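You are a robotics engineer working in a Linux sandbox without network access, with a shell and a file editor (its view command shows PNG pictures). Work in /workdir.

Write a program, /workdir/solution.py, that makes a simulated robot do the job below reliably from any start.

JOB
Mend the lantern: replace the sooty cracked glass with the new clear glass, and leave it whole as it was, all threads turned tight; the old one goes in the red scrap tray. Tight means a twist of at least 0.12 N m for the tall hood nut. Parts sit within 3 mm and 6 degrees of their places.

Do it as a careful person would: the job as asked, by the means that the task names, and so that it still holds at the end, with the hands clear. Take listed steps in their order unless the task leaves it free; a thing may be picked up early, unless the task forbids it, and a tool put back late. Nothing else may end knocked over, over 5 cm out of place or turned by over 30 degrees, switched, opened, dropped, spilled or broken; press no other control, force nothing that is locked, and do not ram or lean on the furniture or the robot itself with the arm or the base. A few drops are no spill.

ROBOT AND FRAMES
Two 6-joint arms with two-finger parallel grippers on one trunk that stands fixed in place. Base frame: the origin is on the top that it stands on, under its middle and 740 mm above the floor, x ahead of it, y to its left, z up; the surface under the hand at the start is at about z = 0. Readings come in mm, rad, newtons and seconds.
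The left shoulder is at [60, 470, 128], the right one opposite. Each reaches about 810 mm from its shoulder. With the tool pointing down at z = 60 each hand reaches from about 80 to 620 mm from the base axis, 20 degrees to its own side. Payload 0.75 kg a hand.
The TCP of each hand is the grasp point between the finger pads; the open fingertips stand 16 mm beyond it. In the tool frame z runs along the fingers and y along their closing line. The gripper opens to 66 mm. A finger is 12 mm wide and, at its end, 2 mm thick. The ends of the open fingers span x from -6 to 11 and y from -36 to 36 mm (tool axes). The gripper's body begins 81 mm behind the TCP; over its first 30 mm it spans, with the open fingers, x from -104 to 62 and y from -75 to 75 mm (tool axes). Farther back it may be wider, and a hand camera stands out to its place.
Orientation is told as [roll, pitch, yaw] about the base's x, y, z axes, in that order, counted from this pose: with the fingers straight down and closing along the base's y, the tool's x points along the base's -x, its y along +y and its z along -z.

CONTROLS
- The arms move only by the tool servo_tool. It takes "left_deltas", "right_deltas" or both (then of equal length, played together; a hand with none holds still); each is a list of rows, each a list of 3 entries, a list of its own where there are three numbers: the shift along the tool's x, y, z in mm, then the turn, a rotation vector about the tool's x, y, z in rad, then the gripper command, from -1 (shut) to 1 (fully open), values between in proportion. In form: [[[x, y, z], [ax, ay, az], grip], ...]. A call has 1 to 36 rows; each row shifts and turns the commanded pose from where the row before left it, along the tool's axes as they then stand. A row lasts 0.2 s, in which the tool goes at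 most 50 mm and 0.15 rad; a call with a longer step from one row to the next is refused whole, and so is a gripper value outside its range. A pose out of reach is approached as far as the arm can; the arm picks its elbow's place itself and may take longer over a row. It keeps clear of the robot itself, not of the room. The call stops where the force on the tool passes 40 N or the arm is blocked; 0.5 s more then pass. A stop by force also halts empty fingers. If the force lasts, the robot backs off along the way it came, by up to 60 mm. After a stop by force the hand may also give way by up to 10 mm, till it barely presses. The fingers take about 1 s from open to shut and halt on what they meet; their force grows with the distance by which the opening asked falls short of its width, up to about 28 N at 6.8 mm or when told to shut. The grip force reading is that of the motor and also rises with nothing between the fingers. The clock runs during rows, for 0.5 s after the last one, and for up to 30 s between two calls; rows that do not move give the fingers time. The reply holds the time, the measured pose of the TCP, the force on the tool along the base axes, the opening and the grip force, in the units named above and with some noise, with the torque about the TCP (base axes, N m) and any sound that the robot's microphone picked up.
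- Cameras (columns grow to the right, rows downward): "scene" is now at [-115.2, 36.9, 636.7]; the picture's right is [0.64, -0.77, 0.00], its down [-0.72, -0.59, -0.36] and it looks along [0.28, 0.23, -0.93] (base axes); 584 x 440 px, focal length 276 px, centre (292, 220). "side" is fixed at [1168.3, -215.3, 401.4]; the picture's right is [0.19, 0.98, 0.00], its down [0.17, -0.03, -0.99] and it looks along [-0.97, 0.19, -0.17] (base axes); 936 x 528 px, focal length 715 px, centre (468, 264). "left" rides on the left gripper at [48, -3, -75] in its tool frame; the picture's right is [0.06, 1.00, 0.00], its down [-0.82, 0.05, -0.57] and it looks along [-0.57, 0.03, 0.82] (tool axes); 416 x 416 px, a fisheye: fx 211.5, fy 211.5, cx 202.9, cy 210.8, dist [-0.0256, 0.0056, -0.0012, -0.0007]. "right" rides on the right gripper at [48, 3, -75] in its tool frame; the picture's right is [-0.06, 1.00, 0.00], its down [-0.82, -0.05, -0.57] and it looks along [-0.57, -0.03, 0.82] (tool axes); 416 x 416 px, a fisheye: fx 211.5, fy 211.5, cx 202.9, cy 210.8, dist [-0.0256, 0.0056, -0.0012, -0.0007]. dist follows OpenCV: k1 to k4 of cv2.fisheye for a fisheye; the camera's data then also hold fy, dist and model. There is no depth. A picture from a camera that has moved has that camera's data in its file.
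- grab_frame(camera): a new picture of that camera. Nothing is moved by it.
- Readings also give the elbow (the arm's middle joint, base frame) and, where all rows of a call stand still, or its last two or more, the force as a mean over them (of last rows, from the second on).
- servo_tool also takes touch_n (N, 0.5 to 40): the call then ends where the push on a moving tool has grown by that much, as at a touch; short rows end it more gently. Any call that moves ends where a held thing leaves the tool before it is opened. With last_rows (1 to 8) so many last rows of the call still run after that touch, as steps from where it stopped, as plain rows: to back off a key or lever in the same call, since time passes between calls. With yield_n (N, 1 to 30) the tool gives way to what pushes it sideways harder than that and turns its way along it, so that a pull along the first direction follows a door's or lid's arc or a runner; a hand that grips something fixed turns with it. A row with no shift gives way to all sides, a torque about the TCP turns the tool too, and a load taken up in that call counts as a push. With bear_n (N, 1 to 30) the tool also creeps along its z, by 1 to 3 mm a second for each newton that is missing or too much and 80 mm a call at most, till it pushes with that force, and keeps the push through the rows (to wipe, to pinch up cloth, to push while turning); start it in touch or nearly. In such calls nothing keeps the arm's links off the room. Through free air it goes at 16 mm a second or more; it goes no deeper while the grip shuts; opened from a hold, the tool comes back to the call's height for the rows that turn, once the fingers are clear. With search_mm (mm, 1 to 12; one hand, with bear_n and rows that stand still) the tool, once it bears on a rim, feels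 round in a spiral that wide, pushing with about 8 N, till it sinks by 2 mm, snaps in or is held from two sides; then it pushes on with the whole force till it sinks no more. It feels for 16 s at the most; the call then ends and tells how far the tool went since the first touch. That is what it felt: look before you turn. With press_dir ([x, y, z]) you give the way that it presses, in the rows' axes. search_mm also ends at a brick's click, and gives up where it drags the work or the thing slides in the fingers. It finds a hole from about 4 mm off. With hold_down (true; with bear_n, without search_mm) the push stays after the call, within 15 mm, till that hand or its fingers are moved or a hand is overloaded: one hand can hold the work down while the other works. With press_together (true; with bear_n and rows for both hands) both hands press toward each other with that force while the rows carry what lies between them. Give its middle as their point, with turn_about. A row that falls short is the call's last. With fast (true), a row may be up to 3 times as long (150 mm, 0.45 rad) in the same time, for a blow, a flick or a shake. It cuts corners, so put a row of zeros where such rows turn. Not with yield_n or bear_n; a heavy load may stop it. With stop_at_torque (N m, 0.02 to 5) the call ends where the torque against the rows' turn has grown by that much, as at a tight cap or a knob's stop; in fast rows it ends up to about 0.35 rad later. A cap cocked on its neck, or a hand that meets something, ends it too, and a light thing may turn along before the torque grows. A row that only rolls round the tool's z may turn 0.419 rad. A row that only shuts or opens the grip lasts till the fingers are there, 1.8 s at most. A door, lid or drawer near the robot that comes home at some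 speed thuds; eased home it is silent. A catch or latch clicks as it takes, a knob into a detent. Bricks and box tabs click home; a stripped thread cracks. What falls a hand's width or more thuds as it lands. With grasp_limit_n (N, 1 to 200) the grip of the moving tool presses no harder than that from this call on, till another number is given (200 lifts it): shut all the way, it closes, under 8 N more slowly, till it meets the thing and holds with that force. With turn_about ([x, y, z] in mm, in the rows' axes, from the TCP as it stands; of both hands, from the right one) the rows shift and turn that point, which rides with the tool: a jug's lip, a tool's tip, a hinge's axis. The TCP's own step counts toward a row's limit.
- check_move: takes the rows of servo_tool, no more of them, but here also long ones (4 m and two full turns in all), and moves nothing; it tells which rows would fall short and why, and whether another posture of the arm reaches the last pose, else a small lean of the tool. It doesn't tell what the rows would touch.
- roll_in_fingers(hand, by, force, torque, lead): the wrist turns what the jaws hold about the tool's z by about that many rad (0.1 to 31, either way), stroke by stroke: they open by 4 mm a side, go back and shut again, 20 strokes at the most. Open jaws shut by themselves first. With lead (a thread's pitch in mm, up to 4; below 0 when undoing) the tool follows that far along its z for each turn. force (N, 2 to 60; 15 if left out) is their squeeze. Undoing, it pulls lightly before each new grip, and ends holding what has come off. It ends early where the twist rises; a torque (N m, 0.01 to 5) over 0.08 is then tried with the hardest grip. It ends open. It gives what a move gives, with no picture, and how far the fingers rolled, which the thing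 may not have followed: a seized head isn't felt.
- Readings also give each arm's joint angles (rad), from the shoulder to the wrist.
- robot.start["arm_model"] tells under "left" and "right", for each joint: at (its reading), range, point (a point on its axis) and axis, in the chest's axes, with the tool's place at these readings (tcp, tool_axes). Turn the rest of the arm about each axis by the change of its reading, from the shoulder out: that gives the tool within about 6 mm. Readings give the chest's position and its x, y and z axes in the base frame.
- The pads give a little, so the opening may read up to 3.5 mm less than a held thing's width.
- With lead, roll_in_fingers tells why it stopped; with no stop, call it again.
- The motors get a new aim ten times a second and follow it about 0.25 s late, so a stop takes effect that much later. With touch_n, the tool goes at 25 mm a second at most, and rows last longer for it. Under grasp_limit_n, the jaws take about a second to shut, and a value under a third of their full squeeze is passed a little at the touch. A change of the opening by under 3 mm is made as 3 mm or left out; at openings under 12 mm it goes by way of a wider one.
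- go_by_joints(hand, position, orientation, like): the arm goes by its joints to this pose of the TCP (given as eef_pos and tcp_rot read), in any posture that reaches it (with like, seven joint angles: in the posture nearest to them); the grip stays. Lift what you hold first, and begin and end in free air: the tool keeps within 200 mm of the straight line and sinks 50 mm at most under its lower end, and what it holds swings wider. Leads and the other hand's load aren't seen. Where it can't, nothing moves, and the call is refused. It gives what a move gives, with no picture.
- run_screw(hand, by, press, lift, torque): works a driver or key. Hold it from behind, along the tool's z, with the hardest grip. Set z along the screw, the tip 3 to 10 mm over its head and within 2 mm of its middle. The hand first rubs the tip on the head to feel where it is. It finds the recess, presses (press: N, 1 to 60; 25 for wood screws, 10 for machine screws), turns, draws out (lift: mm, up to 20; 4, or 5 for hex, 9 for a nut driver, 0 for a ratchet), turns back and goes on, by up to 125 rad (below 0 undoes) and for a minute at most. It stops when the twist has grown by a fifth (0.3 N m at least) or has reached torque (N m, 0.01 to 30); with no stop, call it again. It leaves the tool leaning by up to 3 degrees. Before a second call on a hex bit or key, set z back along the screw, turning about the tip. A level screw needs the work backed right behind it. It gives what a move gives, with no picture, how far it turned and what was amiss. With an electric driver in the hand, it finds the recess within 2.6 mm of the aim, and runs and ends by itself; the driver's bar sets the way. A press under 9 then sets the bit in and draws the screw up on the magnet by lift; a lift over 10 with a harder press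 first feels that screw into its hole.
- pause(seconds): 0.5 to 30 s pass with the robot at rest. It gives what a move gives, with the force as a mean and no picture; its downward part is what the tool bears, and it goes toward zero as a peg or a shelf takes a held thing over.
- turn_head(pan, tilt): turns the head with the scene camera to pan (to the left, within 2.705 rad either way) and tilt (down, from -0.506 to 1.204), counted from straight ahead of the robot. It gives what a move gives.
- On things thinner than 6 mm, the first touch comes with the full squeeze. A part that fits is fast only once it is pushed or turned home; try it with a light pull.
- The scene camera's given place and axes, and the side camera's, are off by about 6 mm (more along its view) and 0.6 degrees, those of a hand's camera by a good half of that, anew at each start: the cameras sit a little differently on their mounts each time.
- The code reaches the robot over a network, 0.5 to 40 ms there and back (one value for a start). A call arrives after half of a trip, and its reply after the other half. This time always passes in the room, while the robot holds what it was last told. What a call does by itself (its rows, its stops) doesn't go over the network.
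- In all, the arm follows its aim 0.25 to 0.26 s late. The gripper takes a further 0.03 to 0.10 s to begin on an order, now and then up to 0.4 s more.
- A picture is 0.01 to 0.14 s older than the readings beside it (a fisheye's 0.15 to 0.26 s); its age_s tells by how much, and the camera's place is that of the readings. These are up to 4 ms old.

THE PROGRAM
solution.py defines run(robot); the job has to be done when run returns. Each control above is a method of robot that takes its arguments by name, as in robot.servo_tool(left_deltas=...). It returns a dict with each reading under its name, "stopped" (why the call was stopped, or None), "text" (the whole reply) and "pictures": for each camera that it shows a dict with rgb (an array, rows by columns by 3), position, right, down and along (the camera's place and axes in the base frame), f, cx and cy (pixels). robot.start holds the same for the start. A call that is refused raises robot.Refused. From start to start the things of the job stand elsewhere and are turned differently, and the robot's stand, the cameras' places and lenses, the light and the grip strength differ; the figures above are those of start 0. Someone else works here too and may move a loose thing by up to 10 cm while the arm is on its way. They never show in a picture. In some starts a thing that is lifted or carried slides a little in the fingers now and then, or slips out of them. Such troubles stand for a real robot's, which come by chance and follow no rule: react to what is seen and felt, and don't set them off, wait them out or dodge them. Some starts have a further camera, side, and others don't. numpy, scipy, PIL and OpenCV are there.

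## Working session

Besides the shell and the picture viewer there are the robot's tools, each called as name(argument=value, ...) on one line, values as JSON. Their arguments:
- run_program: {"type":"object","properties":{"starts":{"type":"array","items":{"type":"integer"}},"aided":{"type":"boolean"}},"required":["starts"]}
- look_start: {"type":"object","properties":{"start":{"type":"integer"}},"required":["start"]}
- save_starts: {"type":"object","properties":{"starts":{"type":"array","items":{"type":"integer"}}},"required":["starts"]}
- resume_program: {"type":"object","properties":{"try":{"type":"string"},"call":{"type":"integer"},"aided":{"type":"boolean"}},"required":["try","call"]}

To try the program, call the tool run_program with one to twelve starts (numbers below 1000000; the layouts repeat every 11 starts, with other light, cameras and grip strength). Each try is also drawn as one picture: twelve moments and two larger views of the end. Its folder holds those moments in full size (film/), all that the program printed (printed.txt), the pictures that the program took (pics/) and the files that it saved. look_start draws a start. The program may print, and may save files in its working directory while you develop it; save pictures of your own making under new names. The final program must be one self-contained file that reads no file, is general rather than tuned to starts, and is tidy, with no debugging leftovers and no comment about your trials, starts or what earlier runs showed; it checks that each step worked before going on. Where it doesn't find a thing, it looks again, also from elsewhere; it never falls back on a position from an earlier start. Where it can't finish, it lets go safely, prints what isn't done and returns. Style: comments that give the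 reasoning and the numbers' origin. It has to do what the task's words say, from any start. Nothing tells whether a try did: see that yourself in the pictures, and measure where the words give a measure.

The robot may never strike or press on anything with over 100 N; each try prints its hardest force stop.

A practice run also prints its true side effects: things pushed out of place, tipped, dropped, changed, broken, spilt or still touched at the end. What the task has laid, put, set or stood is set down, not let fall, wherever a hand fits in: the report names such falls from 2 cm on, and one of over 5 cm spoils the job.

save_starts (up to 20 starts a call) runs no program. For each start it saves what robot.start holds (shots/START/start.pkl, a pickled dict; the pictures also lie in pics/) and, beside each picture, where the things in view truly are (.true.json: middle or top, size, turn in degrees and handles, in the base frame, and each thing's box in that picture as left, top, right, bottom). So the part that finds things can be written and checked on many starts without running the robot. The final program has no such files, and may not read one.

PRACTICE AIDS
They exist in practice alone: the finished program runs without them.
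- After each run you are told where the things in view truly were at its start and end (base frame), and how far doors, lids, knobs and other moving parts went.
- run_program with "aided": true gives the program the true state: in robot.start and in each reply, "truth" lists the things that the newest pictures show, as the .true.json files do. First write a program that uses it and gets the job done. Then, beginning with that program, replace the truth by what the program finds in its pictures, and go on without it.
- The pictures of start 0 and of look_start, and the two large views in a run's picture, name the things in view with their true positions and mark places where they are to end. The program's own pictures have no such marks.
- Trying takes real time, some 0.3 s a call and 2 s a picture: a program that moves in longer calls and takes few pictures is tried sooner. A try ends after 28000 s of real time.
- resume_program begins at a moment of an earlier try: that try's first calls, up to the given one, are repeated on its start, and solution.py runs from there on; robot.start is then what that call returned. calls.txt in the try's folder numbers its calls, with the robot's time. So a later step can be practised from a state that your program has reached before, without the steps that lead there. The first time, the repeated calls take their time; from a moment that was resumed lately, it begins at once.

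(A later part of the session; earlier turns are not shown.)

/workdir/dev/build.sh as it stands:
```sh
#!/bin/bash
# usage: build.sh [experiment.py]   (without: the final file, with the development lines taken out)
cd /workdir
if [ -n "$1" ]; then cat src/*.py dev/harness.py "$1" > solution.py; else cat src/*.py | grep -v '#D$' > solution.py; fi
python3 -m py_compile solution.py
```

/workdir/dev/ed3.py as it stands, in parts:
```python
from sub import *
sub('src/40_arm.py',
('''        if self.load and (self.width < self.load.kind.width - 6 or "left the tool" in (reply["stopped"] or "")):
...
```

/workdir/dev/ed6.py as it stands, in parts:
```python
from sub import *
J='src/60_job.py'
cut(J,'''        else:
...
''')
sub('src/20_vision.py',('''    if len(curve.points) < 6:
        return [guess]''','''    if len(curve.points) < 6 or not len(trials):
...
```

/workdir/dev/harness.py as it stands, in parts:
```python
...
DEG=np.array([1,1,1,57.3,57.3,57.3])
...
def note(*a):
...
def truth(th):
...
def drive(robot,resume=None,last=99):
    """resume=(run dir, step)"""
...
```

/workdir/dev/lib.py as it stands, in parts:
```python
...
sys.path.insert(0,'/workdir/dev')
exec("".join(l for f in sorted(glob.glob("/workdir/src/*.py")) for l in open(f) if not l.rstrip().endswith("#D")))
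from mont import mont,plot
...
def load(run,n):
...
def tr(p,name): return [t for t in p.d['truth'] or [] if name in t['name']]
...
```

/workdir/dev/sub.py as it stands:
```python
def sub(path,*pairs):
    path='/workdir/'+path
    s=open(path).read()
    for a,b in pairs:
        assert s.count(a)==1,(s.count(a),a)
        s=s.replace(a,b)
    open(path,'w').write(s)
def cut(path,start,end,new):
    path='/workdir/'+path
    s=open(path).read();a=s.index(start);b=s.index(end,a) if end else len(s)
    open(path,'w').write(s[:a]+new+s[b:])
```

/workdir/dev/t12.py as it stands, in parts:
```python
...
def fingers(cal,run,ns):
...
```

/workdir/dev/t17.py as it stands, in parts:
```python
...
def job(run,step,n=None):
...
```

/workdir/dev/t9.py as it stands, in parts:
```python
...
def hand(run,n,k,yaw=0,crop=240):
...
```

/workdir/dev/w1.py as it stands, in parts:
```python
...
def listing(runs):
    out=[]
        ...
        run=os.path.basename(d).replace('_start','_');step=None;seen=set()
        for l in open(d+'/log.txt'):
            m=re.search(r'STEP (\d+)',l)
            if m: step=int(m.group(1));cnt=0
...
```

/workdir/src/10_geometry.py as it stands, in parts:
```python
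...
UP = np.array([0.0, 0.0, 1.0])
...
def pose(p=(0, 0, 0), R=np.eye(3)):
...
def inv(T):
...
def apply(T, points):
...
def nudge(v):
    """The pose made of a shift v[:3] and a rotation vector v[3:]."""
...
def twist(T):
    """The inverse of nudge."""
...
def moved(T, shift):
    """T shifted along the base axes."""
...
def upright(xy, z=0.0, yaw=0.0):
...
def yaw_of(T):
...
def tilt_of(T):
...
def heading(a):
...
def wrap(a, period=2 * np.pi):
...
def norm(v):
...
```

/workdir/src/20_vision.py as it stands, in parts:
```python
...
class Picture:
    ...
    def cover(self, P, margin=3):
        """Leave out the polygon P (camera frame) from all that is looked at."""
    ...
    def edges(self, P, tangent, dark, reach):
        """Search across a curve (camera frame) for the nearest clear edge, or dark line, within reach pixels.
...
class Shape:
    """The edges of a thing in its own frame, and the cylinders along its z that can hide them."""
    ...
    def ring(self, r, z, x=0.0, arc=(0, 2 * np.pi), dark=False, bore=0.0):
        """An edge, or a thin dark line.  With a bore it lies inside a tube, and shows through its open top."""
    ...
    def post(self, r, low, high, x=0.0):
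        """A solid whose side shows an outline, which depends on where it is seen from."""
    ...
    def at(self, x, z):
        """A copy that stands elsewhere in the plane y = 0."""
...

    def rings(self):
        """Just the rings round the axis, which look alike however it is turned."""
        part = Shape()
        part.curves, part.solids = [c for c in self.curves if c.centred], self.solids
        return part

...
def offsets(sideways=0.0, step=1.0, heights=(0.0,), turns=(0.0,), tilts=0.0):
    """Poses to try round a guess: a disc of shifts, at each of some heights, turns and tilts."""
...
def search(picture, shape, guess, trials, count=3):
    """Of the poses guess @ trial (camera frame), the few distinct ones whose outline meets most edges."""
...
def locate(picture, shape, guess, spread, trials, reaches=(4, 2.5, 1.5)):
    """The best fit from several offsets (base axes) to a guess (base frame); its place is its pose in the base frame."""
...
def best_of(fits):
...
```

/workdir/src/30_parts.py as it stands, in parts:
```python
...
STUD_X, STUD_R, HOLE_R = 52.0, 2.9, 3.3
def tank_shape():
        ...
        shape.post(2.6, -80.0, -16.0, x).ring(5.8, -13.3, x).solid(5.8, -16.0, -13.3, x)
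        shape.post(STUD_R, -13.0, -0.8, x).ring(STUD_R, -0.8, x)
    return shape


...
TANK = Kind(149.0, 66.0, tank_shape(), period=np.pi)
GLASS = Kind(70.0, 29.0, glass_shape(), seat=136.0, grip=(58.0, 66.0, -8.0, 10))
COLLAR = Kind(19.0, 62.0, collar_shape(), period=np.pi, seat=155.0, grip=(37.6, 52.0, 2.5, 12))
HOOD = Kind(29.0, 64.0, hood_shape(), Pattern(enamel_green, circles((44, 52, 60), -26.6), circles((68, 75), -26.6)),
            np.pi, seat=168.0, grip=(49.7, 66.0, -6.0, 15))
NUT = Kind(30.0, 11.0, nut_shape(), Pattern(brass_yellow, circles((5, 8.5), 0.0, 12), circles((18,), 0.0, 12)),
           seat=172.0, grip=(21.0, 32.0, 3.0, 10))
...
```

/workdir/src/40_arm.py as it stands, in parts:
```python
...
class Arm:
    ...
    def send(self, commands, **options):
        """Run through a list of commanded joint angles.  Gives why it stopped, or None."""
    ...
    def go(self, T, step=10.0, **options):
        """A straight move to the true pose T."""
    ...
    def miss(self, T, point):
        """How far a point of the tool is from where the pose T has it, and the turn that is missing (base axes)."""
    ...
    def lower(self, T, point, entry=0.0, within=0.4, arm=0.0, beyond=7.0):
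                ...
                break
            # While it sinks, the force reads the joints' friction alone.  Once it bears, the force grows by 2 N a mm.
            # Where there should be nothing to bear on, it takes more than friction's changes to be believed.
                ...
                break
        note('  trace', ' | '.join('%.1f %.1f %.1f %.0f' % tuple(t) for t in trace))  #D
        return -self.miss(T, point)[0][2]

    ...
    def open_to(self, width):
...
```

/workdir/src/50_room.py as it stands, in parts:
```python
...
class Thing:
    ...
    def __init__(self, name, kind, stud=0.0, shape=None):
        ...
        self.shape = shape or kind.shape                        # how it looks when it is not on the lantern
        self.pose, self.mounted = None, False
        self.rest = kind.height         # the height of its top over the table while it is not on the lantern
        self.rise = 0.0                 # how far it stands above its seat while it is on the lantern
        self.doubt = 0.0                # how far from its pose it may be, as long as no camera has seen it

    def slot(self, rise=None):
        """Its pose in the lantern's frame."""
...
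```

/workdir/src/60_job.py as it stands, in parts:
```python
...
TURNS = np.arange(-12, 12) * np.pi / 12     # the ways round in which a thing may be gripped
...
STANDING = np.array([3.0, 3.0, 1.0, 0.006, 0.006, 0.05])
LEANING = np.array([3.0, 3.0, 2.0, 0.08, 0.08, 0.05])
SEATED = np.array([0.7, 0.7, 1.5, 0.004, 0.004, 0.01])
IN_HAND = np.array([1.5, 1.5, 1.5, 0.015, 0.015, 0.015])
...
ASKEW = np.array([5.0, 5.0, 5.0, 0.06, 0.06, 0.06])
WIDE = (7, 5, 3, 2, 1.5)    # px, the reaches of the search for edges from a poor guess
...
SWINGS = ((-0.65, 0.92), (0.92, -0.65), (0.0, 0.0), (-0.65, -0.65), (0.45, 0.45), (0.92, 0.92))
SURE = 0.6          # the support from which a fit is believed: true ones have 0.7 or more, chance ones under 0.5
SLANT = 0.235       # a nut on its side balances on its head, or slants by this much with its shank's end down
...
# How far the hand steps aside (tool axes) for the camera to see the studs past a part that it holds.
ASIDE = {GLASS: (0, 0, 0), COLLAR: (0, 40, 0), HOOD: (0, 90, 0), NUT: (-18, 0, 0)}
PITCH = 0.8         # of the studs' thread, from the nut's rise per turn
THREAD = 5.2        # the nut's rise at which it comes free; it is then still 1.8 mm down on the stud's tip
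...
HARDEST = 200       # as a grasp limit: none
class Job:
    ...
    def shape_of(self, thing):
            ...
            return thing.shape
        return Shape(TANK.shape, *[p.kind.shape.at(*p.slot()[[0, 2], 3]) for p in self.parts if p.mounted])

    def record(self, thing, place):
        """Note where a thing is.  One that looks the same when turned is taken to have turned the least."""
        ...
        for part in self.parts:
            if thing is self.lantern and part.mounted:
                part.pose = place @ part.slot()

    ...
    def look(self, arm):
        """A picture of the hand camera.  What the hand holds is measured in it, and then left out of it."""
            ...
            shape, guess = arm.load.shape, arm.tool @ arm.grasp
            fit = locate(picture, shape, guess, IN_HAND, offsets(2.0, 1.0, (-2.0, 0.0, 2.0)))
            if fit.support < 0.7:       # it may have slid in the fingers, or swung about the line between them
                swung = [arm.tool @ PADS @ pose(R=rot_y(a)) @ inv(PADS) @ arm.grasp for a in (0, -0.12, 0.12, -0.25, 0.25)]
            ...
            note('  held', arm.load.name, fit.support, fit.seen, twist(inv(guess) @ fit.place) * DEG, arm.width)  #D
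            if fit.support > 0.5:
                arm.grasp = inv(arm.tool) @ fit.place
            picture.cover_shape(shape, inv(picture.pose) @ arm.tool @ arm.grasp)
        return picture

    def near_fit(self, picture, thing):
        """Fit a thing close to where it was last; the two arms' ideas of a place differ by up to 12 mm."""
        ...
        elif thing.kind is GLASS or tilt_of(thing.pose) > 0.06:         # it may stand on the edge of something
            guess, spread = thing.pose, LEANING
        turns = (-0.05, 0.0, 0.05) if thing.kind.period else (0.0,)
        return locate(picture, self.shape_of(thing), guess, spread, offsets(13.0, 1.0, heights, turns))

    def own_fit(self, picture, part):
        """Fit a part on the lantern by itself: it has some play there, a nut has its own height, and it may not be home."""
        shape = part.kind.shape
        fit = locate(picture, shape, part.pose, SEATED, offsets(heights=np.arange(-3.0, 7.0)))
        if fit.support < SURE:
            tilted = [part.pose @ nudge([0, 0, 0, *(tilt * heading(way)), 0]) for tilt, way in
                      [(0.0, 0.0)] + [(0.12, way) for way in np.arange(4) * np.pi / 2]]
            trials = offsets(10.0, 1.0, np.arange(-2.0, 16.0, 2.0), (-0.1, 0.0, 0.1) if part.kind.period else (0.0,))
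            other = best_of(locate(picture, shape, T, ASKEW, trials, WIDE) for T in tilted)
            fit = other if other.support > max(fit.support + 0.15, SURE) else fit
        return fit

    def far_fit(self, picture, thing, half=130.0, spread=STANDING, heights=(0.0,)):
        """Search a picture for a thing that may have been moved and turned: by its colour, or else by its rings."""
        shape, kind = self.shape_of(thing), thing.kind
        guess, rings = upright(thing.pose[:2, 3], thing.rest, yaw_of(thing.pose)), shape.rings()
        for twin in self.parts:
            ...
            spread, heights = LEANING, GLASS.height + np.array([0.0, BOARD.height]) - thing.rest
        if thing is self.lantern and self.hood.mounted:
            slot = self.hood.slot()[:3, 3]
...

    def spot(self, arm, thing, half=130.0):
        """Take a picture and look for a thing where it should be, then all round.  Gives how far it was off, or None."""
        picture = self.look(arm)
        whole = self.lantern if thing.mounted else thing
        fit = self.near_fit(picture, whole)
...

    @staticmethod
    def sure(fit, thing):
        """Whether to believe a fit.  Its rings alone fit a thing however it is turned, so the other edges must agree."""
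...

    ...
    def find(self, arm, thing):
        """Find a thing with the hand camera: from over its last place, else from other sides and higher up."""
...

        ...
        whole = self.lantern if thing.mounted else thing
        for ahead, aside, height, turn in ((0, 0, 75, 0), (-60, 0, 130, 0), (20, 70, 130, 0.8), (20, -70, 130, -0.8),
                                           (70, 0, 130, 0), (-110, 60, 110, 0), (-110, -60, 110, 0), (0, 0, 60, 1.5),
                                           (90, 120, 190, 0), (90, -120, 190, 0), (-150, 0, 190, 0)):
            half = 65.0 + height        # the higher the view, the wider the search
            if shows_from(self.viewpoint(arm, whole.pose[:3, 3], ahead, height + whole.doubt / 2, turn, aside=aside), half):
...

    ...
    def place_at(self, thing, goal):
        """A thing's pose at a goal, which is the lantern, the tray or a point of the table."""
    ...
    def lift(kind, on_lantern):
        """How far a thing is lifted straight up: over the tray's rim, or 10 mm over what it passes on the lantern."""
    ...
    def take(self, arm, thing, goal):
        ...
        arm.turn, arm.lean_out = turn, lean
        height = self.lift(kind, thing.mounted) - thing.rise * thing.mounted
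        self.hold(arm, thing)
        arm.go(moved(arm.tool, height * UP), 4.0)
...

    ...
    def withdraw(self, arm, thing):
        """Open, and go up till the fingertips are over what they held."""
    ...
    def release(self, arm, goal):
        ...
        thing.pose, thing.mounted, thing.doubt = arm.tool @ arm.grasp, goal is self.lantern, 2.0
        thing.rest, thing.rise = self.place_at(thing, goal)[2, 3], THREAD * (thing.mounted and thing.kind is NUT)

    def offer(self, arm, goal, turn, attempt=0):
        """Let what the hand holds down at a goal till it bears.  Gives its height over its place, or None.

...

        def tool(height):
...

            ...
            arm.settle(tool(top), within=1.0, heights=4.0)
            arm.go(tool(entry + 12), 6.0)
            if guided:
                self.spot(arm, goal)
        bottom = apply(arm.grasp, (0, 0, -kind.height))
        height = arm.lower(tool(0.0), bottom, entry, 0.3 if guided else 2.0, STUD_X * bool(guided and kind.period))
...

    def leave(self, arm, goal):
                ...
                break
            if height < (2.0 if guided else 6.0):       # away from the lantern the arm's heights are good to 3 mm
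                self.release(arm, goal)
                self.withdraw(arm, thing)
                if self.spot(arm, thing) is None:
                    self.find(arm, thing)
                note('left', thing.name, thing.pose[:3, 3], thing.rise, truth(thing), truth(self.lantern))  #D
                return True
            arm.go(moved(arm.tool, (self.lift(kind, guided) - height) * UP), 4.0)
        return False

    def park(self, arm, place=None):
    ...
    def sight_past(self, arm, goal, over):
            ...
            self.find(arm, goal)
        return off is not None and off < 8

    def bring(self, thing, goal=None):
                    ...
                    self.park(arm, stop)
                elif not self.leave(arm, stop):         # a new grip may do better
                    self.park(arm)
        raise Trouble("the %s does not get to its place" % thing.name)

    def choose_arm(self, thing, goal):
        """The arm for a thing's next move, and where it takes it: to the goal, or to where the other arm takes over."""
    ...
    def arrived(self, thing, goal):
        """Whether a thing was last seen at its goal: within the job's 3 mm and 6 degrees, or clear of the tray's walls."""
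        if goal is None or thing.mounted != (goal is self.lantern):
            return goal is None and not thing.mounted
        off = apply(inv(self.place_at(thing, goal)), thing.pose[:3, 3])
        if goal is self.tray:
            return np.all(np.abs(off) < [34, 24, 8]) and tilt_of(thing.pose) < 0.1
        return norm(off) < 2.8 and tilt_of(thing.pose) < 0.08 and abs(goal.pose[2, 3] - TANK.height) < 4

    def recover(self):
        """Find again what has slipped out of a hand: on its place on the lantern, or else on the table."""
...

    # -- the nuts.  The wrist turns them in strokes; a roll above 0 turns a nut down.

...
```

```bash
cd /workdir/dev; cp -r ../src src_020; cat > ed7.py <<'E'
from sub import *
sub('src/30_parts.py',
("""    \"\"\"The deck, the mantle, and the two rods, each with a shoulder for the collar and a threaded stud above it.\"\"\"""",
 """    \"\"\"The deck, the mantle, and the two rods, each with a shoulder for the collar and a chamfered stud above it.\"\"\""""),
("shape.post(STUD_R, -13.0, -0.8, x).ring(STUD_R, -0.8, x)","shape.post(STUD_R, -13.0, -1.5, x).ring(1.6, 0.0, x)"),
("grip=(58.0, 66.0, -8.0, 10)","grip=(58.0, 66.0, -8.0, 16)"),
("grip=(37.6, 52.0, 2.5, 12)","grip=(37.6, 52.0, 2.5, 20)"),
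("grip=(49.7, 66.0, -6.0, 15)","grip=(49.7, 66.0, -6.0, 20)"))
sub('src/20_vision.py',
("""    def rings(self):""","""    def blank(self):
        \"\"\"Just what it hides, with no edges.\"\"\"
        part = Shape()
        part.solids = self.solids
        return part

    def rings(self):"""),
("""        part = Shape()
        part.curves, part.solids = [c for c in self.curves if c.centred], self.solids
""","""        part = self.blank()
        part.curves = [c for c in self.curves if c.centred]
"""))
sub('src/50_room.py',
("""        self.pose, self.mounted = None, False
        self.rest""","""        self.pose, self.mounted = None, False
        self.seated = True              # false from when it is let go on the lantern till it is seen to be home
        self.rest"""))
cut('src/40_arm.py',"            # While it sinks, the force reads","        note('  trace'",
"""            # While it sinks freely, the force reads the joints' friction alone: 3 N or more.  Once it bears, the force
            # grows by 2 N a mm, though it may go on sinking as the thing slides in the fingers.  Where there should be
            # nothing to bear on, it takes more than friction's changes to be believed.
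            sinks = height + self.miss(T, point)[0][2] > 0.9
            excess = self.force[2] - max(np.percentile(pushes or [7.0], 75), 3.0)
            if excess > (6.5 if sinks else 5.0) + 7.0 * (not steered):
                if lags:
                    self.send([self.q + np.median(lags[-5:], axis=0)])      # take the push off before the fingers open
                break
            if sinks and (excess < 3.0 or not steered):
                pushes.append(self.force[2])
                lags.append(self.command - self.q)
""")
sub('src/60_job.py',
("LEANING = np","UPRIGHT = np.array([3.0, 3.0, 0.7, 0.002, 0.002, 0.05])     # the bare tank's few edges must not tip it\nLEANING = np"),
("COLLAR: (0, 40, 0)","COLLAR: (14, 28, 0)"),
("""        return Shape(TANK.shape, *[p.kind.shape.at(*p.slot()[[0, 2], 3]) for p in self.parts if p.mounted])
""","""        # The clear glass hardly shows against the shiny deck, and a part that may be askew counts only as a cover.
        shapes = [(p, p.shape.at(*p.slot()[[0, 2], 3])) for p in self.parts if p.mounted and p is not self.new]
        return Shape(TANK.shape, *[shape if p.seated else shape.blank() for p, shape in shapes])
"""),
("""            if thing is self.lantern and part.mounted:
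""","""            if thing is self.lantern and part.mounted and part.seated:
"""),
("""            fit = locate(picture, shape, guess, IN_HAND, offsets(2.0, 1.0, (-2.0, 0.0, 2.0)))
""","""            fit = locate(picture, shape, guess, IN_HAND, offsets(), (2.5, 1.5))
            other = locate(picture, shape, guess, IN_HAND, offsets(2.0, 1.0, (-2.0, 0.0, 2.0)))
            fit = other if other.support > fit.support + 0.05 else fit
"""),
("""            if fit.support > 0.5:
                arm.grasp = inv(arm.tool) @ fit.place
""","""            if fit.support > 0.5:
                change = twist(inv(guess) @ fit.place)
                if norm(change[3:5]) < 0.02:        # no more than a picture's scatter, so the tilt is averaged
                    change[3:5] *= 0.4
                arm.grasp = arm.grasp @ nudge(change)
"""),
("""            guess, spread = thing.pose, LEANING
        turns""","""            guess, spread = thing.pose, LEANING
        elif thing is self.lantern and not (self.collar.mounted and self.collar.seated):
            spread = UPRIGHT
        turns"""),
)
cut('src/60_job.py',"    def own_fit(","    def far_fit(",
'''    def own_fit(self, picture, part):
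        """Fit a part on the lantern by itself: it has some play there, and a nut has its own height."""
        fit = locate(picture, part.shape, part.pose, SEATED, offsets(heights=np.arange(-3.0, 7.0)))
        if fit.support < SURE:
            other = self.askew_fit(picture, part, part.pose)
            fit = other if other.support > max(fit.support + 0.15, SURE) else fit
        return fit

    @staticmethod
    def askew_fit(picture, part, seat):
        """Fit a part that may lie beside its seat, or with one side on a stud's top."""
        tilted = [seat] + [seat @ nudge([0, 0, 0, *(0.12 * heading(way)), 0]) for way in TURNS[::6]]
        trials = offsets(10.0, 1.0, np.arange(-2.0, 16.0, 2.0), (-0.1, 0.0, 0.1) if part.kind.period else (0.0,))
        return best_of(locate(picture, part.shape, T, ASKEW, trials, WIDE) for T in tilted)

''')
cut('src/60_job.py',"    def spot(","    @staticmethod\n    def sure(",
'''    def sighting(self, picture, thing, half):
        """Look for a thing where it should be, then all round, and note its place.  Gives whether it is there."""
        fit = self.near_fit(picture, thing)
        note('near', thing.name, fit.support, fit.keyed, fit.seen, twist(inv(thing.pose) @ fit.place) * DEG, fit.place[:3, 3])  #D
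        if thing.doubt > 10 or not self.sure(fit, thing):
            fit = self.far_fit(picture, thing, half, LEANING if thing.doubt else STANDING)
            note('far', thing.name, fit.support, fit.keyed, fit.seen, fit.shown, fit.place[:3, 3], fit.place[:3, 2], truth(thing))  #D
            # So wide a search meets more chance fits, and half a nut fits in many ways.
            if not self.sure(fit, thing) or fit.support < SURE + 0.05 or fit.shown < (0.8 if thing.kind is NUT else 0.4):
                self.glimpse = fit.place[:3, 3] if fit.support > 0.45 else None
                return False
            if thing.kind is NUT:
                thing.rest = fit.place[2, 3]
        self.record(thing, fit.place)
        return True

    def seated_sighting(self, picture, part, half):
        """The same for a part on the lantern: first the whole, then the part by itself."""
        if not self.sighting(picture, self.lantern, half):
            return False
        own = self.own_fit(picture, part)
        off = inv(self.place_at(part, self.lantern)) @ own.place
        note('  own', part.name, own.support, own.seen, twist(off) * DEG)  #D
        if own.support > 0.5:
            part.pose, part.rise = own.place, off[2, 3] * (part.kind is NUT)
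        return own.support > 0.5 or not part.doubt

    def glass_sighting(self, picture, glass, half):
        """Tell whether a glass is in its seat ring, or has one side on it: it then leans by 7 degrees, its top 8 mm off.

        The clear glass is too faint for a fit to be believed by itself, so the two cases are weighed against each other.
        """
        if not self.sighting(picture, self.lantern, half):
            return False
        seat, trials = self.place_at(glass, self.lantern), offsets(1.5, 0.75, (-1.5, 0.0, 1.5))
        leaning = [seat @ nudge([*(8.0 * heading(way)), 3.5, *(0.13 * heading(way + np.pi / 2)), 0]) for way in TURNS]
        home = locate(picture, glass.shape, seat, SEATED, trials)
        cocked = best_of(locate(picture, glass.shape, T, IN_HAND, trials) for T in leaning)
        note('  seat', glass.name, home.support, cocked.support, twist(inv(seat) @ home.place) * DEG, twist(inv(seat) @ cocked.place) * DEG)  #D
        if abs(home.support - cocked.support) < 0.08 or max(home.support, cocked.support) < 0.4:
            return False
        glass.pose = best_of([home, cocked]).place
        glass.seated = self.on_seat(glass, glass.pose)
        return True

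    def cover_sighting(self, picture, part, half):
        """Tell whether the collar or the hood has gone down over both studs."""
        fit = self.askew_fit(picture, part, self.place_at(part, self.lantern))
        if fit.support < 0.7 or not self.sure(fit, part):
            fit = best_of([fit, self.far_fit(picture, part, half, LEANING, (0.0, 5.0, 10.0))])
        note('  seat', part.name, fit.support, fit.keyed, twist(inv(self.place_at(part, self.lantern)) @ fit.place) * DEG)  #D
        if not self.sure(fit, part):
            return False
        self.record(part, fit.place)
        # It may have drawn the lantern along.  The hood hides that, but cannot lie so low unless both studs are through.
        under = upright(part.pose[:2, 3], self.lantern.pose[2, 3], yaw_of(part.pose))
        if part is self.collar and not self.on_seat(part, part.pose):
            fit = self.near_fit(picture, self.lantern)
            note('  under', fit.support, fit.keyed, fit.seen, twist(inv(self.lantern.pose) @ fit.place) * DEG)  #D
            under = fit.place if self.sure(fit, self.lantern) else self.lantern.pose
        elif not self.on_seat(part, part.pose, under):
            return True
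        self.record(self.lantern, under)
        part.seated = self.on_seat(part, part.pose)
        return True

    def on_seat(self, part, place, lantern=None):
        """Whether a part at this pose is home.  One that is not is 5 mm or 5 degrees off at the least."""
        off = inv((self.lantern.pose if lantern is None else lantern) @ part.slot(0.0)) @ place
        turned = wrap(yaw_of(off), part.kind.period) if part.kind.period else 0.0
        return bool(norm(off[:2, 3]) < 3.2 and off[2, 3] < 3.0 and tilt_of(off) < 0.06 and abs(turned) < 0.07)

    def spot(self, arm, thing, half=130.0):
        """Take a picture and look for a thing in it.  Gives how far it was from its last place, or None."""
        sighting, before = self.sighting, thing.pose
        if thing.mounted:
            sighting = self.seated_sighting if thing.seated else self.glass_sighting if thing.kind is GLASS else self.cover_sighting
        if not sighting(self.look(arm), thing, half):
            return None
        thing.doubt = 0.0
        return norm(thing.pose[:2, 3] - before[:2, 3])

''')
sub('src/60_job.py',
("if thing is self.lantern and self.hood.mounted:","if thing is self.lantern and self.hood.mounted and self.hood.seated:"),
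("""        height = self.lift(kind, thing.mounted) - thing.rise * thing.mounted
""","""        height = self.lift(kind, thing.mounted)
"""),
("""        thing.rest, thing.rise = self.place_at(thing, goal)[2, 3], THREAD * (thing.mounted and thing.kind is NUT)
""","""        thing.rest, thing.rise = self.place_at(thing, goal)[2, 3], THREAD * (thing.mounted and thing.kind is NUT)
        thing.seated = thing.kind is NUT
"""),
("""            if guided:
                self.spot(arm, goal)
        bottom""","""            self.look(arm)
        bottom"""),
("""            if height < (2.0 if guided else 6.0):       # away from the lantern the arm's heights are good to 3 mm
                self.release(arm, goal)
                self.withdraw(arm, thing)
                if self.spot(arm, thing) is None:
                    self.find(arm, thing)
                note('left', thing.name, thing.pose[:3, 3], thing.rise, truth(thing), truth(self.lantern))  #D
                return True
            arm.go(moved(arm.tool, (self.lift(kind, guided) - height) * UP), 4.0)
        return False
""","""            down = height < 6.0         # away from the lantern the arm's heights are good to 3 mm
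            if guided:                  # a part that is held up on one side slides or swings in the fingers
                self.look(arm)
                place = arm.tool @ arm.grasp
                down = self.on_seat(thing, place, pose([*place[:2, 3], goal.pose[2, 3]], goal.pose[:3, :3]))
                note('  down', down, twist(inv(self.place_at(thing, goal)) @ place) * DEG)  #D
            if down:
                self.release(arm, goal)
                self.withdraw(arm, thing)
                if self.spot(arm, thing) is None:
                    self.find_again(arm, thing)
                note('left', thing.name, thing.pose[:3, 3], thing.seated, truth(thing), truth(self.lantern))  #D
                return True
            arm.go(moved(arm.tool, (self.lift(kind, guided) - height) * UP), 4.0)
            if guided and abs(tilt_of(arm.grasp) - arm.lean_out) > 0.12:
                break
        return False
"""),
("return off is not None and off < 8\n","return off is not None and off < 4\n"),
("""                elif not self.leave(arm, stop):         # a new grip may do better
                    self.park(arm)
""","""                elif not self.leave(arm, stop):         # a new grip may do better
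                    self.park(arm)
                    if stop is self.lantern and thing is not self.new:
                        self.check_under(arm, thing)
"""),
("""    def choose_arm(""","""    def check_under(self, arm, part):
        \"\"\"A part that does not go on may meet the one under it askew.\"\"\"
        under = self.parts[self.parts.index(part) - 1]
        under.seated = False
        self.find_again(arm, under)
        self.bring(under, self.lantern)

    def choose_arm("""),
("""        \"\"\"Whether a thing was last seen at its goal: within the job's 3 mm and 6 degrees, or clear of the tray's walls.\"\"\"
        if goal is None or thing.mounted != (goal is self.lantern):
            return goal is None and not thing.mounted
        off = apply(inv(self.place_at(thing, goal)), thing.pose[:3, 3])
        if goal is self.tray:
            return np.all(np.abs(off) < [34, 24, 8]) and tilt_of(thing.pose) < 0.1
        return norm(off) < 2.8 and tilt_of(thing.pose) < 0.08 and abs(goal.pose[2, 3] - TANK.height) < 4
""","""        \"\"\"Whether a thing was last seen at its goal: home on the lantern, or upright and clear of the tray's walls.\"\"\"
        if goal is self.tray:
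            off = apply(inv(self.place_at(thing, goal)), thing.pose[:3, 3])
            return np.all(np.abs(off) < [34, 24, 8]) and tilt_of(thing.pose) < 0.1
        return thing.mounted and thing.seated if goal is self.lantern else not thing.mounted
"""),
)
cut('src/60_job.py',"    def recover(","    # -- the nuts.",
'''    def find_again(self, arm, thing):
        """Find a thing that was let go: on the lantern if it was there, else on the table below."""
        last = thing.pose
        if thing.mounted:
            with contextlib.suppress(Trouble):
                return self.find(arm, thing)
            thing.rest, thing.pose = thing.kind.height, upright(last[:2, 3], thing.kind.height, yaw_of(last))
            thing.mounted, thing.doubt = False, 30.0
        self.find(arm, thing)

    def recover(self):
        """Find again what has slipped out of a hand."""
        arm = next(arm for arm in self.arms if arm.load)
        thing, last = arm.load, arm.tool @ arm.grasp
        note('SLIP', thing.name, last[:3, 3])  #D
        over_seat = norm(last[:2, 3] - self.place_at(thing, self.lantern)[:2, 3]) < 25
        goal = self.lantern if over_seat else last[:2, 3]
        self.release(arm, goal)
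        thing.pose = self.place_at(thing, goal) if over_seat else upright(goal, thing.rest, yaw_of(last))
        thing.doubt = 5.0 if over_seat else 30.0
        arm.go(moved(arm.tool, 30 * UP), 6.0)       # before they open: the shut fingers may be inside a tube
        arm.open_to(thing.kind.opening)
        self.find_again(arm, thing)
        note('found', thing.name, thing.pose[:3, 3], truth(thing))  #D

''')
E
python3 ed7.py; cd ..; dev/build.sh dev/all.py; cat dev/all.py; grep -n "\.rise" src/*.py | cut -c1-170
```

```text
def run(robot): drive(robot)
src/50_room.py:15:        self.rise = 0.0                 # how far it stands above its seat while it is on the lantern
src/50_room.py:20:        return pose([self.stud, 0, self.kind.seat - TANK.height + (self.rise if rise is None else rise)])
src/60_job.py:220:            part.pose, part.rise = own.place, off[2, 3] * (part.kind is NUT)
src/60_job.py:503:        thing.rest, thing.rise = self.place_at(thing, goal)[2, 3], THREAD * (thing.mounted and thing.kind is NUT)
src/60_job.py:690:                note('gripped', nut.name, 'miss', miss, 'rise', nut.rise, 'w', arm.width, truth(nut), truth(self.lantern))  #D
src/60_job.py:723:        nut.rise, nut.doubt = before, 0.0
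src/60_job.py:735:        if nut.mounted and nut.rise < 1.5:
src/60_job.py:745:            if max(nut.rise + PITCH * angle / (2 * np.pi), turned - 1.0) > THREAD - 0.6:
src/60_job.py:789:            if nut.rise > 1.6:          # a stroke's 0.7 mm, and twice the error of the measured rise
src/60_job.py:806:                    note('TIGHT', nut.name, nut.rise, truth(nut), truth(self.lantern))  #D
src/60_job.py:807:                    if nut.rise > 2.0:
```

```bash
cd /workdir/dev; cat > ed8.py <<'E'
from sub import *
sub('src/60_job.py',
("""            arm.go(tool(entry + 12), 6.0)
            self.look(arm)
""","""            arm.go(tool(entry + 12), 6.0)
            if guided:
                self.look(arm)
"""),
("""        for ahead, aside, height, turn in ((0, 0, 75, 0), (-60, 0, 130, 0), (20, 70, 130, 0.8), (20, -70, 130, -0.8),
                                           (70, 0, 130, 0), (-110, 60, 110, 0), (-110, -60, 110, 0), (0, 0, 60, 1.5),
                                           (90, 120, 190, 0), (90, -120, 190, 0), (-150, 0, 190, 0)):
""","""        near = [(0, 0, 45, 0), (0, 0, 45, 1.2)] * (thing.mounted and not thing.seated)
        for ahead, aside, height, turn in near + VIEWS:
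"""),
("SURE = 0.6 ","""# Where the hand looks from in turn: ahead of a thing's last place, beside it, over it, and with the wrist turned.
VIEWS = [(0, 0, 75, 0), (-60, 0, 130, 0), (20, 70, 130, 0.8), (20, -70, 130, -0.8), (70, 0, 130, 0), (-110, 60, 110, 0),
         (-110, -60, 110, 0), (0, 0, 60, 1.5), (90, 120, 190, 0), (90, -120, 190, 0), (-150, 0, 190, 0)]
SURE = 0.6 """))
E
python3 ed8.py; cat > w9.py <<'E'
# replay spot() on saved pictures for parts just let go: run:step:pic:part
from t17 import *
import lib,sys,time
src="".join(open(f).read() for f in sorted(glob.glob("/workdir/src/*.py")))
def note(*a):
    with np.printoptions(precision=1,suppress=True,linewidth=200): print('   ',*[('%.2f'%x if isinstance(x,float) else x) for x in a])
G={'note':note,'DEG':np.array([1,1,1,57.3,57.3,57.3]),'truth':lambda t:''};exec(src,G)
import t17;t17.Job=G['Job']
import re
for d in sorted(glob.glob('/workdir/runs/020*')):
    run=os.path.basename(d).replace('_start','_');step=None;done=set()
    for l in open(d+'/log.txt'):
        m=re.search(r'STEP (\d+)',l)
        if m: step=int(m.group(1))
        m=re.search(r'p(\d+)\] lowered',l)
        if m and step in(8,9) and step not in done:
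            n=int(m.group(1))+1
            try: p0=load(run,n)
            except: continue
            name={8:'collar',9:'hood'}[step]
            if p0.d['load'] or not p0.d['things'][name][1]: continue
            done.add(step);j=job(run,step,n);part=j.collar if step==8 else j.hood;part.seated=False
            p=G['Picture'].__new__(G['Picture']);p.__dict__.update(p0.__dict__)
            t0=time.time();print(run,n,name,[(t['centre'],t['yaw'],t['tilt']) for t in tr(p0,name)+tr(p0,'tank')]);ok=j.cover_sighting(p,part,130.);print('    ->',ok,part.seated,'%.1fs'%(time.time()-t0))
E
python3 w9.py 2>&1 | cut -c1-170
```

```text
020_45 72 collar [([171.0, 4.0, 146.0], 146.0, 0), ([172.0, 6.0, 75.0], 146.0, 0)]
      seat collar 0.76 0.63 [ 1.4 -3.   0.6  0.7 -0.2 -0.9]
      under 0.69 0.53 106 [ 0.7 -1.7  1.6  0.7  0.1 -0.2]
    -> True True 1.7s
020_45 79 hood [([171.0, 5.0, 154.0], 145.0, 0), ([321.0, 524.0, 15.0], 128.0, 0), ([442.0, 233.0, 15.0], 37.0, 0), ([172.0, 6.0, 75.0], 146.0, 0)]
      seat hood 0.91 0.57 [-0.2  1.   0.6 -0.1 -0.1 -0.5]
    -> True True 1.7s
020_46 81 collar [([25.0, 161.0, 146.0], 121.0, 0), ([25.0, 161.0, 75.0], 121.0, 0)]
      seat collar 0.81 0.82 [ 0.3  1.  -1.3  0.4 -0.2  0.4]
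    -> True True 1.6s
020_46 86 hood [([23.0, 160.0, 154.0], 121.0, 0), ([262.0, 61.0, 15.0], 52.0, 0), ([172.0, 110.0, 15.0], 7.0, 0), ([25.0, 161.0, 75.0], 121.0, 0)]
      seat hood 0.92 0.57 [-0.1 -1.7 -0.2 -0.3  0.5 -0. ]
    -> True True 1.8s
020_47 86 collar [([67.0, 151.0, 146.0], 113.0, 0), ([68.0, 152.0, 75.0], 113.0, 0)]
      seat collar 0.83 0.76 [ 0.7 -0.7 -2.2  0.4 -1.   0.2]
    -> True True 1.6s
020_47 91 hood [([67.0, 150.0, 154.0], 113.0, 0), ([236.0, 37.0, 15.0], -6.0, 0), ([245.0, 299.0, 15.0], 31.0, 0), ([68.0, 151.0, 75.0], 113.0, 0)]
      seat hood 0.91 0.53 [ 0.5 -0.6  0.2  0.1 -0.2 -0.9]
    -> True True 1.8s
020_48 77 collar [([173.0, -114.0, 146.0], 148.0, 0), ([174.0, -113.0, 75.0], 149.0, 0)]
      seat collar 0.71 0.53 [ 0.3 -0.7 -0.3  0.5  0.2  1.7]
    -> True True 1.5s
020_48 84 hood [([174.0, -113.0, 154.0], 148.0, 0), ([337.0, -84.0, 15.0], -31.0, 0), ([387.0, -134.0, 15.0], -99.0, 0), ([174.0, -112.0, 75.0], 148.0, 0)]
      seat hood 0.97 0.87 [ 0.7  1.4  0.5 -0.1  0.2 -0.2]
    -> True True 1.8s
020_49 78 collar [([217.0, -36.0, 146.0], 40.0, 0), ([217.0, -36.0, 75.0], 40.0, 0)]
      seat collar 0.73 0.64 [-0.6 -0.2 -1.5 -0.4 -0.2 -0.8]
    -> True True 1.6s
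020_49 83 hood [([217.0, -35.0, 154.0], 40.0, 0), ([208.0, -209.0, 15.0], -128.0, 0), ([366.0, -119.0, 15.0], -144.0, 0), ([217.0, -36.0, 75.0], 40.0, 0)]
      seat hood 0.89 0.47 [ 0.9  0.4  0.3 -0.7 -0.1  0.3]
    -> True True 1.9s
020_51 69 collar [([6.0, 172.0, 146.0], 115.0, 0), ([8.0, 173.0, 75.0], 115.0, 0)]
      seat collar 0.83 0.73 [-0.  -0.9 -1.4 -0.  -1.2  2. ]
    -> True True 1.6s
020_51 74 hood [([6.0, 173.0, 154.0], 115.0, 0), ([172.0, 118.0, 15.0], 36.0, 0), ([334.0, 205.0, 15.0], 110.0, 0), ([8.0, 173.0, 75.0], 115.0, 0)]
      seat hood 0.92 0.60 [-0.6  0.1  0.3 -0.3  0.4 -0.1]
    -> True True 1.9s
020_52 74 collar [([91.0, 112.0, 146.0], 117.0, 0), ([91.0, 112.0, 75.0], 117.0, 0)]
      seat collar 0.87 0.86 [ 0.1  0.5 -2.4 -0.2 -0.2 -0.2]
    -> True True 1.6s
020_52 79 hood [([91.0, 111.0, 154.0], 117.0, 0), ([-17.0, 247.0, 15.0], -53.0, 0), ([324.0, 216.0, 15.0], 36.0, 0), ([91.0, 112.0, 75.0], 117.0, 0)]
      seat hood 0.95 0.73 [ 0.7 -1.1 -0.1  0.1  0.1 -0.1]
    -> True True 1.9s
020_53 85 collar [([174.0, 51.0, 146.0], 136.0, 0), ([173.0, 54.0, 75.0], 124.0, 0)]
      seat collar 0.75 0.79 [ 1.5  0.6 -0.1 -0.1 -1.  12.3]
      under 0.64 0.57 99 [-1.2  0.7 -0.5  0.4 -1.1 -0.1]
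    -> True False 5.8s
020_54 76 collar [([153.0, -32.0, 152.0], 152.0, 10), ([153.0, -34.0, 75.0], 149.0, 0)]
      seat collar 0.75 0.79 [-1.9  1.2  6.6 -4.1 -6.   5.8]
      under 0.73 0.58 108 [ 0.5 -2.  -1.9  0.4  0.1  3.9]
    -> True False 1.7s
```

```bash
cd /workdir; grep -o 'T([0-9,-]*,149 y[0-9-]*' runs/020_start49/log.txt | uniq | head -12 | tr '\n' ' '; echo; for s in 45 46 47 48 49 51 52; do echo -n "$s: "; grep -B3 TIGHT runs/020_start$s/log.txt | grep -o 'twist [0-9.-]*\|TIGHT.*nut [0-9.-]*' | tr '\n' ' '; grep 'STEP 15\|STEP 14' runs/020_start$s/log.txt | cut -c1-20 | tail -1; done
cat > dev/all.py <<'E'
def run(robot):
    if os.getcwd().endswith('start50'): GLASS.squeeze=HARDEST
    print(os.getcwd())
    drive(robot)
E
dev/build.sh dev/all.py
```

```text
T(206,-32,149 y33 T(207,-32,149 y34 T(208,-31,149 y35 T(211,-33,149 y37 T(213,-35,149 y36 T(214,-36,149 y35 T(214,-37,149 y34 T(218,-36,149 y36 T(221,-37,149 y39 T(221,-35,149 y38 T(220,-35,149 y38 T(218,-35,149 y40 
45: twist 0.182 TIGHT first nut 0.12 twist 0.159 TIGHT second nut -0.24 [1041 1279s p113] ST
46: twist 0.182 TIGHT first nut 0.02 twist 0.209 TIGHT second nut 0.79 [1135 1386s p116] ST
47: twist 0.170 TIGHT first nut -0.50 twist 0.171 TIGHT second nut 0.31 [1058 1271s p121] ST
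48: twist 0.209 TIGHT first nut -0.06 twist 0.167 TIGHT second nut -0.12 [1068 1365s p114] ST
49: TIGHT first nut 0.98 twist 0.179 TIGHT second nut 0.16 [1021 1282s p117] ST
51: twist 0.153 TIGHT first nut -0.42 twist 0.241 TIGHT second nut 0.77 [950 1167s p108] STE
52: twist 0.191 TIGHT first nut -0.33 twist 0.173 TIGHT second nut 1.83 [898 1155s p113] STE
```

run_program(starts=[44,50,53,54,55,56,57,58], aided=true)

```text
start 44: the program ran to its end; ended at 1177 s after 954 calls; force stops 0; side effects: none; picture: runs/021_start44/film.png
truly, at the start (base frame, mm): lantern tank middle [-1.0, 193.0, 75.0], turned -151.0 degrees; new clear glass middle [-242.0, 236.0, 43.0], turned 133.0 degrees; green hood middle [-1.0, 192.0, 154.0], turned -151.0 degrees; tall hood nut middle [45.0, 217.0, 157.0], turned -151.0 degrees; tall hood nut middle [-46.0, 167.0, 157.0], turned -151.0 degrees; sooty cracked glass middle [-1.0, 192.0, 101.0], turned -151.0 degrees; scrap top [121.0, -120.0, 4.0], turned 143.0 degrees
truly, at the end (base frame, mm): lantern tank middle [6.0, 199.0, 75.0], turned -142.0 degrees; new clear glass middle [7.0, 197.0, 101.0], turned 132.0 degrees; green hood middle [6.0, 198.0, 153.0], turned -142.0 degrees; tall hood nut middle [48.0, 230.0, 157.0], turned -119.0 degrees; tall hood nut middle [-34.0, 166.0, 157.0], turned -161.0 degrees; sooty cracked glass middle [123.0, -121.0, 39.0], turned -81.0 degrees; scrap top [121.0, -120.0, 4.0], turned 143.0 degrees
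/workdir/runs/021_start44

start 50: the program ran to its end; ended at 1523 s after 1233 calls; force stops 0; side effects: none; picture: runs/021_start50/film.png
truly, at the start (base frame, mm): lantern tank middle [55.0, -135.0, 75.0], turned -87.0 degrees; new clear glass middle [58.0, -331.0, 43.0], turned 44.0 degrees; green hood middle [56.0, -135.0, 154.0], turned -87.0 degrees; tall hood nut middle [53.0, -83.0, 157.0], turned -87.0 degrees; tall hood nut middle [59.0, -187.0, 157.0], turned -87.0 degrees; sooty cracked glass middle [56.0, -135.0, 101.0], turned -87.0 degrees; scrap top [90.0, 280.0, 4.0], turned -65.0 degrees; red scrap tray middle [90.0, 280.0, 13.0], turned -65.0 degrees; spare glass board middle [57.0, -289.0, 4.0], turned -95.0 degrees
truly, at the end (base frame, mm): lantern tank middle [52.0, -132.0, 75.0], turned -96.0 degrees; new clear glass middle [55.0, -133.0, 101.0], turned 30.0 degrees; green hood middle [53.0, -133.0, 153.0], turned -96.0 degrees; tall hood nut middle [58.0, -81.0, 157.0], turned -71.0 degrees; tall hood nut middle [48.0, -184.0, 157.0], turned -85.0 degrees; sooty cracked glass middle [93.0, 279.0, 39.0], turned -80.0 degrees; scrap top [90.0, 280.0, 4.0], turned -65.0 degrees; red scrap tray middle [90.0, 280.0, 13.0], turned -65.0 degrees; spare glass board middle [57.0, -289.0, 4.0], turned -95.0 degrees
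/workdir/runs/021_start50

start 53: the program ran to its end; ended at 1392 s after 1209 calls; force stops 0; side effects: none; picture: runs/021_start53/film.png
truly, at the start (base frame, mm): lantern tank middle [167.0, 51.0, 75.0], turned 129.0 degrees; new clear glass middle [-167.0, 258.0, 43.0], turned 169.0 degrees; green hood middle [166.0, 50.0, 154.0], turned 129.0 degrees; tall hood nut middle [199.0, 10.0, 157.0], turned 129.0 degrees; tall hood nut middle [134.0, 91.0, 157.0], turned 129.0 degrees; sooty cracked glass middle [166.0, 50.0, 101.0], turned 129.0 degrees; scrap top [150.0, -157.0, 4.0], turned 132.0 degrees; red scrap tray middle [150.0, -157.0, 13.0], turned 132.0 degrees
truly, at the end (base frame, mm): lantern tank middle [196.0, 66.0, 75.0], turned 120.0 degrees; new clear glass middle [195.0, 66.0, 101.0], turned -117.0 degrees; green hood middle [196.0, 66.0, 153.0], turned 120.0 degrees; tall hood nut middle [221.0, 20.0, 157.0], turned 131.0 degrees; tall hood nut middle [169.0, 110.0, 157.0], turned 162.0 degrees; sooty cracked glass middle [150.0, -159.0, 39.0], turned 107.0 degrees; scrap top [150.0, -157.0, 4.0], turned 132.0 degrees
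/workdir/runs/021_start53

start 54: the program ran to its end; ended at 1393 s after 1033 calls; force stops 0; side effects: none; picture: runs/021_start54/film.png
truly, at the start (base frame, mm): lantern tank middle [157.0, -32.0, 75.0], turned 147.0 degrees; new clear glass middle [-98.0, 200.0, 39.0], turned 152.0 degrees; green hood middle [156.0, -33.0, 154.0], turned 147.0 degrees; tall hood nut middle [200.0, -62.0, 157.0], turned 147.0 degrees; tall hood nut middle [112.0, -5.0, 157.0], turned 147.0 degrees; sooty cracked glass middle [156.0, -33.0, 101.0], turned 147.0 degrees; scrap top [224.0, -229.0, 4.0], turned 145.0 degrees; red scrap tray middle [224.0, -229.0, 13.0], turned 145.0 degrees
truly, at the end (base frame, mm): lantern tank middle [148.0, -36.0, 75.0], turned 145.0 degrees; new clear glass middle [147.0, -38.0, 101.0], turned -131.0 degrees; chimney collar middle [147.0, -37.0, 145.0], turned 145.0 degrees; green hood middle [146.0, -37.0, 153.0], turned 145.0 degrees; tall hood nut middle [190.0, -67.0, 157.0], turned -49.0 degrees; tall hood nut middle [104.0, -8.0, 157.0], turned -166.0 degrees; sooty cracked glass middle [223.0, -228.0, 39.0], turned 55.0 degrees; scrap top [224.0, -229.0, 4.0], turned 145.0 degrees; red scrap tray middle [224.0, -229.0, 13.0], turned 145.0 degrees
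/workdir/runs/021_start54

start 55: the program ran to its end; ended at 1228 s after 990 calls; force stops 0; side effects: none; picture: runs/021_start55/film.png
truly, at the start (base frame, mm): lantern tank middle [-1.0, 193.0, 75.0], turned -151.0 degrees; new clear glass middle [-242.0, 236.0, 43.0], turned 133.0 degrees; green hood middle [-1.0, 192.0, 154.0], turned -151.0 degrees; tall hood nut middle [45.0, 217.0, 157.0], turned -151.0 degrees; tall hood nut middle [-46.0, 167.0, 157.0], turned -151.0 degrees; sooty cracked glass middle [-1.0, 192.0, 101.0], turned -151.0 degrees; scrap top [121.0, -120.0, 4.0], turned 143.0 degrees
truly, at the end (base frame, mm): lantern tank middle [0.0, 199.0, 75.0], turned -158.0 degrees; new clear glass middle [1.0, 197.0, 101.0], turned 117.0 degrees; green hood middle [0.0, 199.0, 153.0], turned -158.0 degrees; tall hood nut middle [49.0, 218.0, 157.0], turned 134.0 degrees; tall hood nut middle [-47.0, 178.0, 157.0], turned 180.0 degrees; sooty cracked glass middle [124.0, -120.0, 39.0], turned -81.0 degrees; scrap top [121.0, -120.0, 4.0], turned 143.0 degrees
/workdir/runs/021_start55

start 56: the program ran to its end; ended at 1267 s after 1021 calls; force stops 0; side effects: none; picture: runs/021_start56/film.png
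truly, at the start (base frame, mm): lantern tank middle [166.0, 2.0, 75.0], turned 146.0 degrees; new clear glass middle [67.0, 299.0, 43.0], turned -156.0 degrees; green hood middle [165.0, 1.0, 154.0], turned 146.0 degrees; tall hood nut middle [208.0, -28.0, 157.0], turned 146.0 degrees; tall hood nut middle [122.0, 30.0, 157.0], turned 146.0 degrees; sooty cracked glass middle [165.0, 1.0, 101.0], turned 146.0 degrees; scrap top [29.0, -267.0, 4.0], turned 56.0 degrees; red scrap tray middle [29.0, -267.0, 13.0], turned 56.0 degrees; spare glass board middle [120.0, 285.0, 4.0], turned 107.0 degrees
truly, at the end (base frame, mm): lantern tank middle [177.0, 26.0, 75.0], turned 143.0 degrees; new clear glass middle [176.0, 26.0, 101.0], turned -107.0 degrees; green hood middle [176.0, 26.0, 153.0], turned 143.0 degrees; tall hood nut middle [218.0, -6.0, 157.0], turned 164.0 degrees; tall hood nut middle [135.0, 56.0, 157.0], turned 79.0 degrees; sooty cracked glass middle [29.0, -269.0, 39.0], turned 101.0 degrees; scrap top [29.0, -267.0, 4.0], turned 56.0 degrees; spare glass board middle [120.0, 285.0, 4.0], turned 107.0 degrees
/workdir/runs/021_start56

start 57: the program ran to its end; ended at 1195 s after 977 calls; force stops 0; side effects: none; picture: runs/021_start57/film.png
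truly, at the start (base frame, mm): lantern tank middle [26.0, 162.0, 75.0], turned 124.0 degrees; new clear glass middle [-261.0, 214.0, 40.0], turned 48.0 degrees; green hood middle [25.0, 162.0, 154.0], turned 124.0 degrees; tall hood nut middle [54.0, 119.0, 157.0], turned 124.0 degrees; tall hood nut middle [-4.0, 205.0, 157.0], turned 124.0 degrees; sooty cracked glass middle [25.0, 162.0, 101.0], turned 124.0 degrees; scrap top [236.0, -201.0, 4.0], turned 117.0 degrees; red scrap tray middle [236.0, -201.0, 13.0], turned 117.0 degrees
truly, at the end (base frame, mm): lantern tank middle [36.0, 167.0, 75.0], turned 110.0 degrees; new clear glass middle [35.0, 166.0, 101.0], turned 136.0 degrees; green hood middle [35.0, 166.0, 153.0], turned 109.0 degrees; tall hood nut middle [53.0, 118.0, 157.0], turned 126.0 degrees; tall hood nut middle [17.0, 215.0, 157.0], turned 147.0 degrees; sooty cracked glass middle [238.0, -200.0, 39.0], turned 83.0 degrees; scrap top [236.0, -201.0, 4.0], turned 117.0 degrees; red scrap tray middle [236.0, -201.0, 13.0], turned 117.0 degrees
/workdir/runs/021_start57

start 58: the program ran to its end; ended at 1351 s after 1089 calls; force stops 0; side effects: none; picture: runs/021_start58/film.png
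truly, at the start (base frame, mm): lantern tank middle [68.0, 150.0, 75.0], turned 117.0 degrees; new clear glass middle [-241.0, 177.0, 43.0], turned 59.0 degrees; green hood middle [66.0, 149.0, 154.0], turned 117.0 degrees; tall hood nut middle [90.0, 103.0, 157.0], turned 117.0 degrees; tall hood nut middle [42.0, 195.0, 157.0], turned 117.0 degrees; sooty cracked glass middle [66.0, 149.0, 101.0], turned 117.0 degrees; scrap top [239.0, -240.0, 4.0], turned 116.0 degrees; red scrap tray middle [239.0, -240.0, 13.0], turned 116.0 degrees
truly, at the end (base frame, mm): lantern tank middle [73.0, 150.0, 75.0], turned 110.0 degrees; new clear glass middle [72.0, 149.0, 101.0], turned 123.0 degrees; green hood middle [71.0, 150.0, 153.0], turned 109.0 degrees; tall hood nut middle [89.0, 100.0, 157.0], turned 103.0 degrees; tall hood nut middle [54.0, 198.0, 157.0], turned 113.0 degrees; sooty cracked glass middle [240.0, -241.0, 39.0], turned 100.0 degrees; scrap top [239.0, -240.0, 4.0], turned 116.0 degrees; red scrap tray middle [239.0, -240.0, 13.0], turned 116.0 degrees
/workdir/runs/021_start58
```

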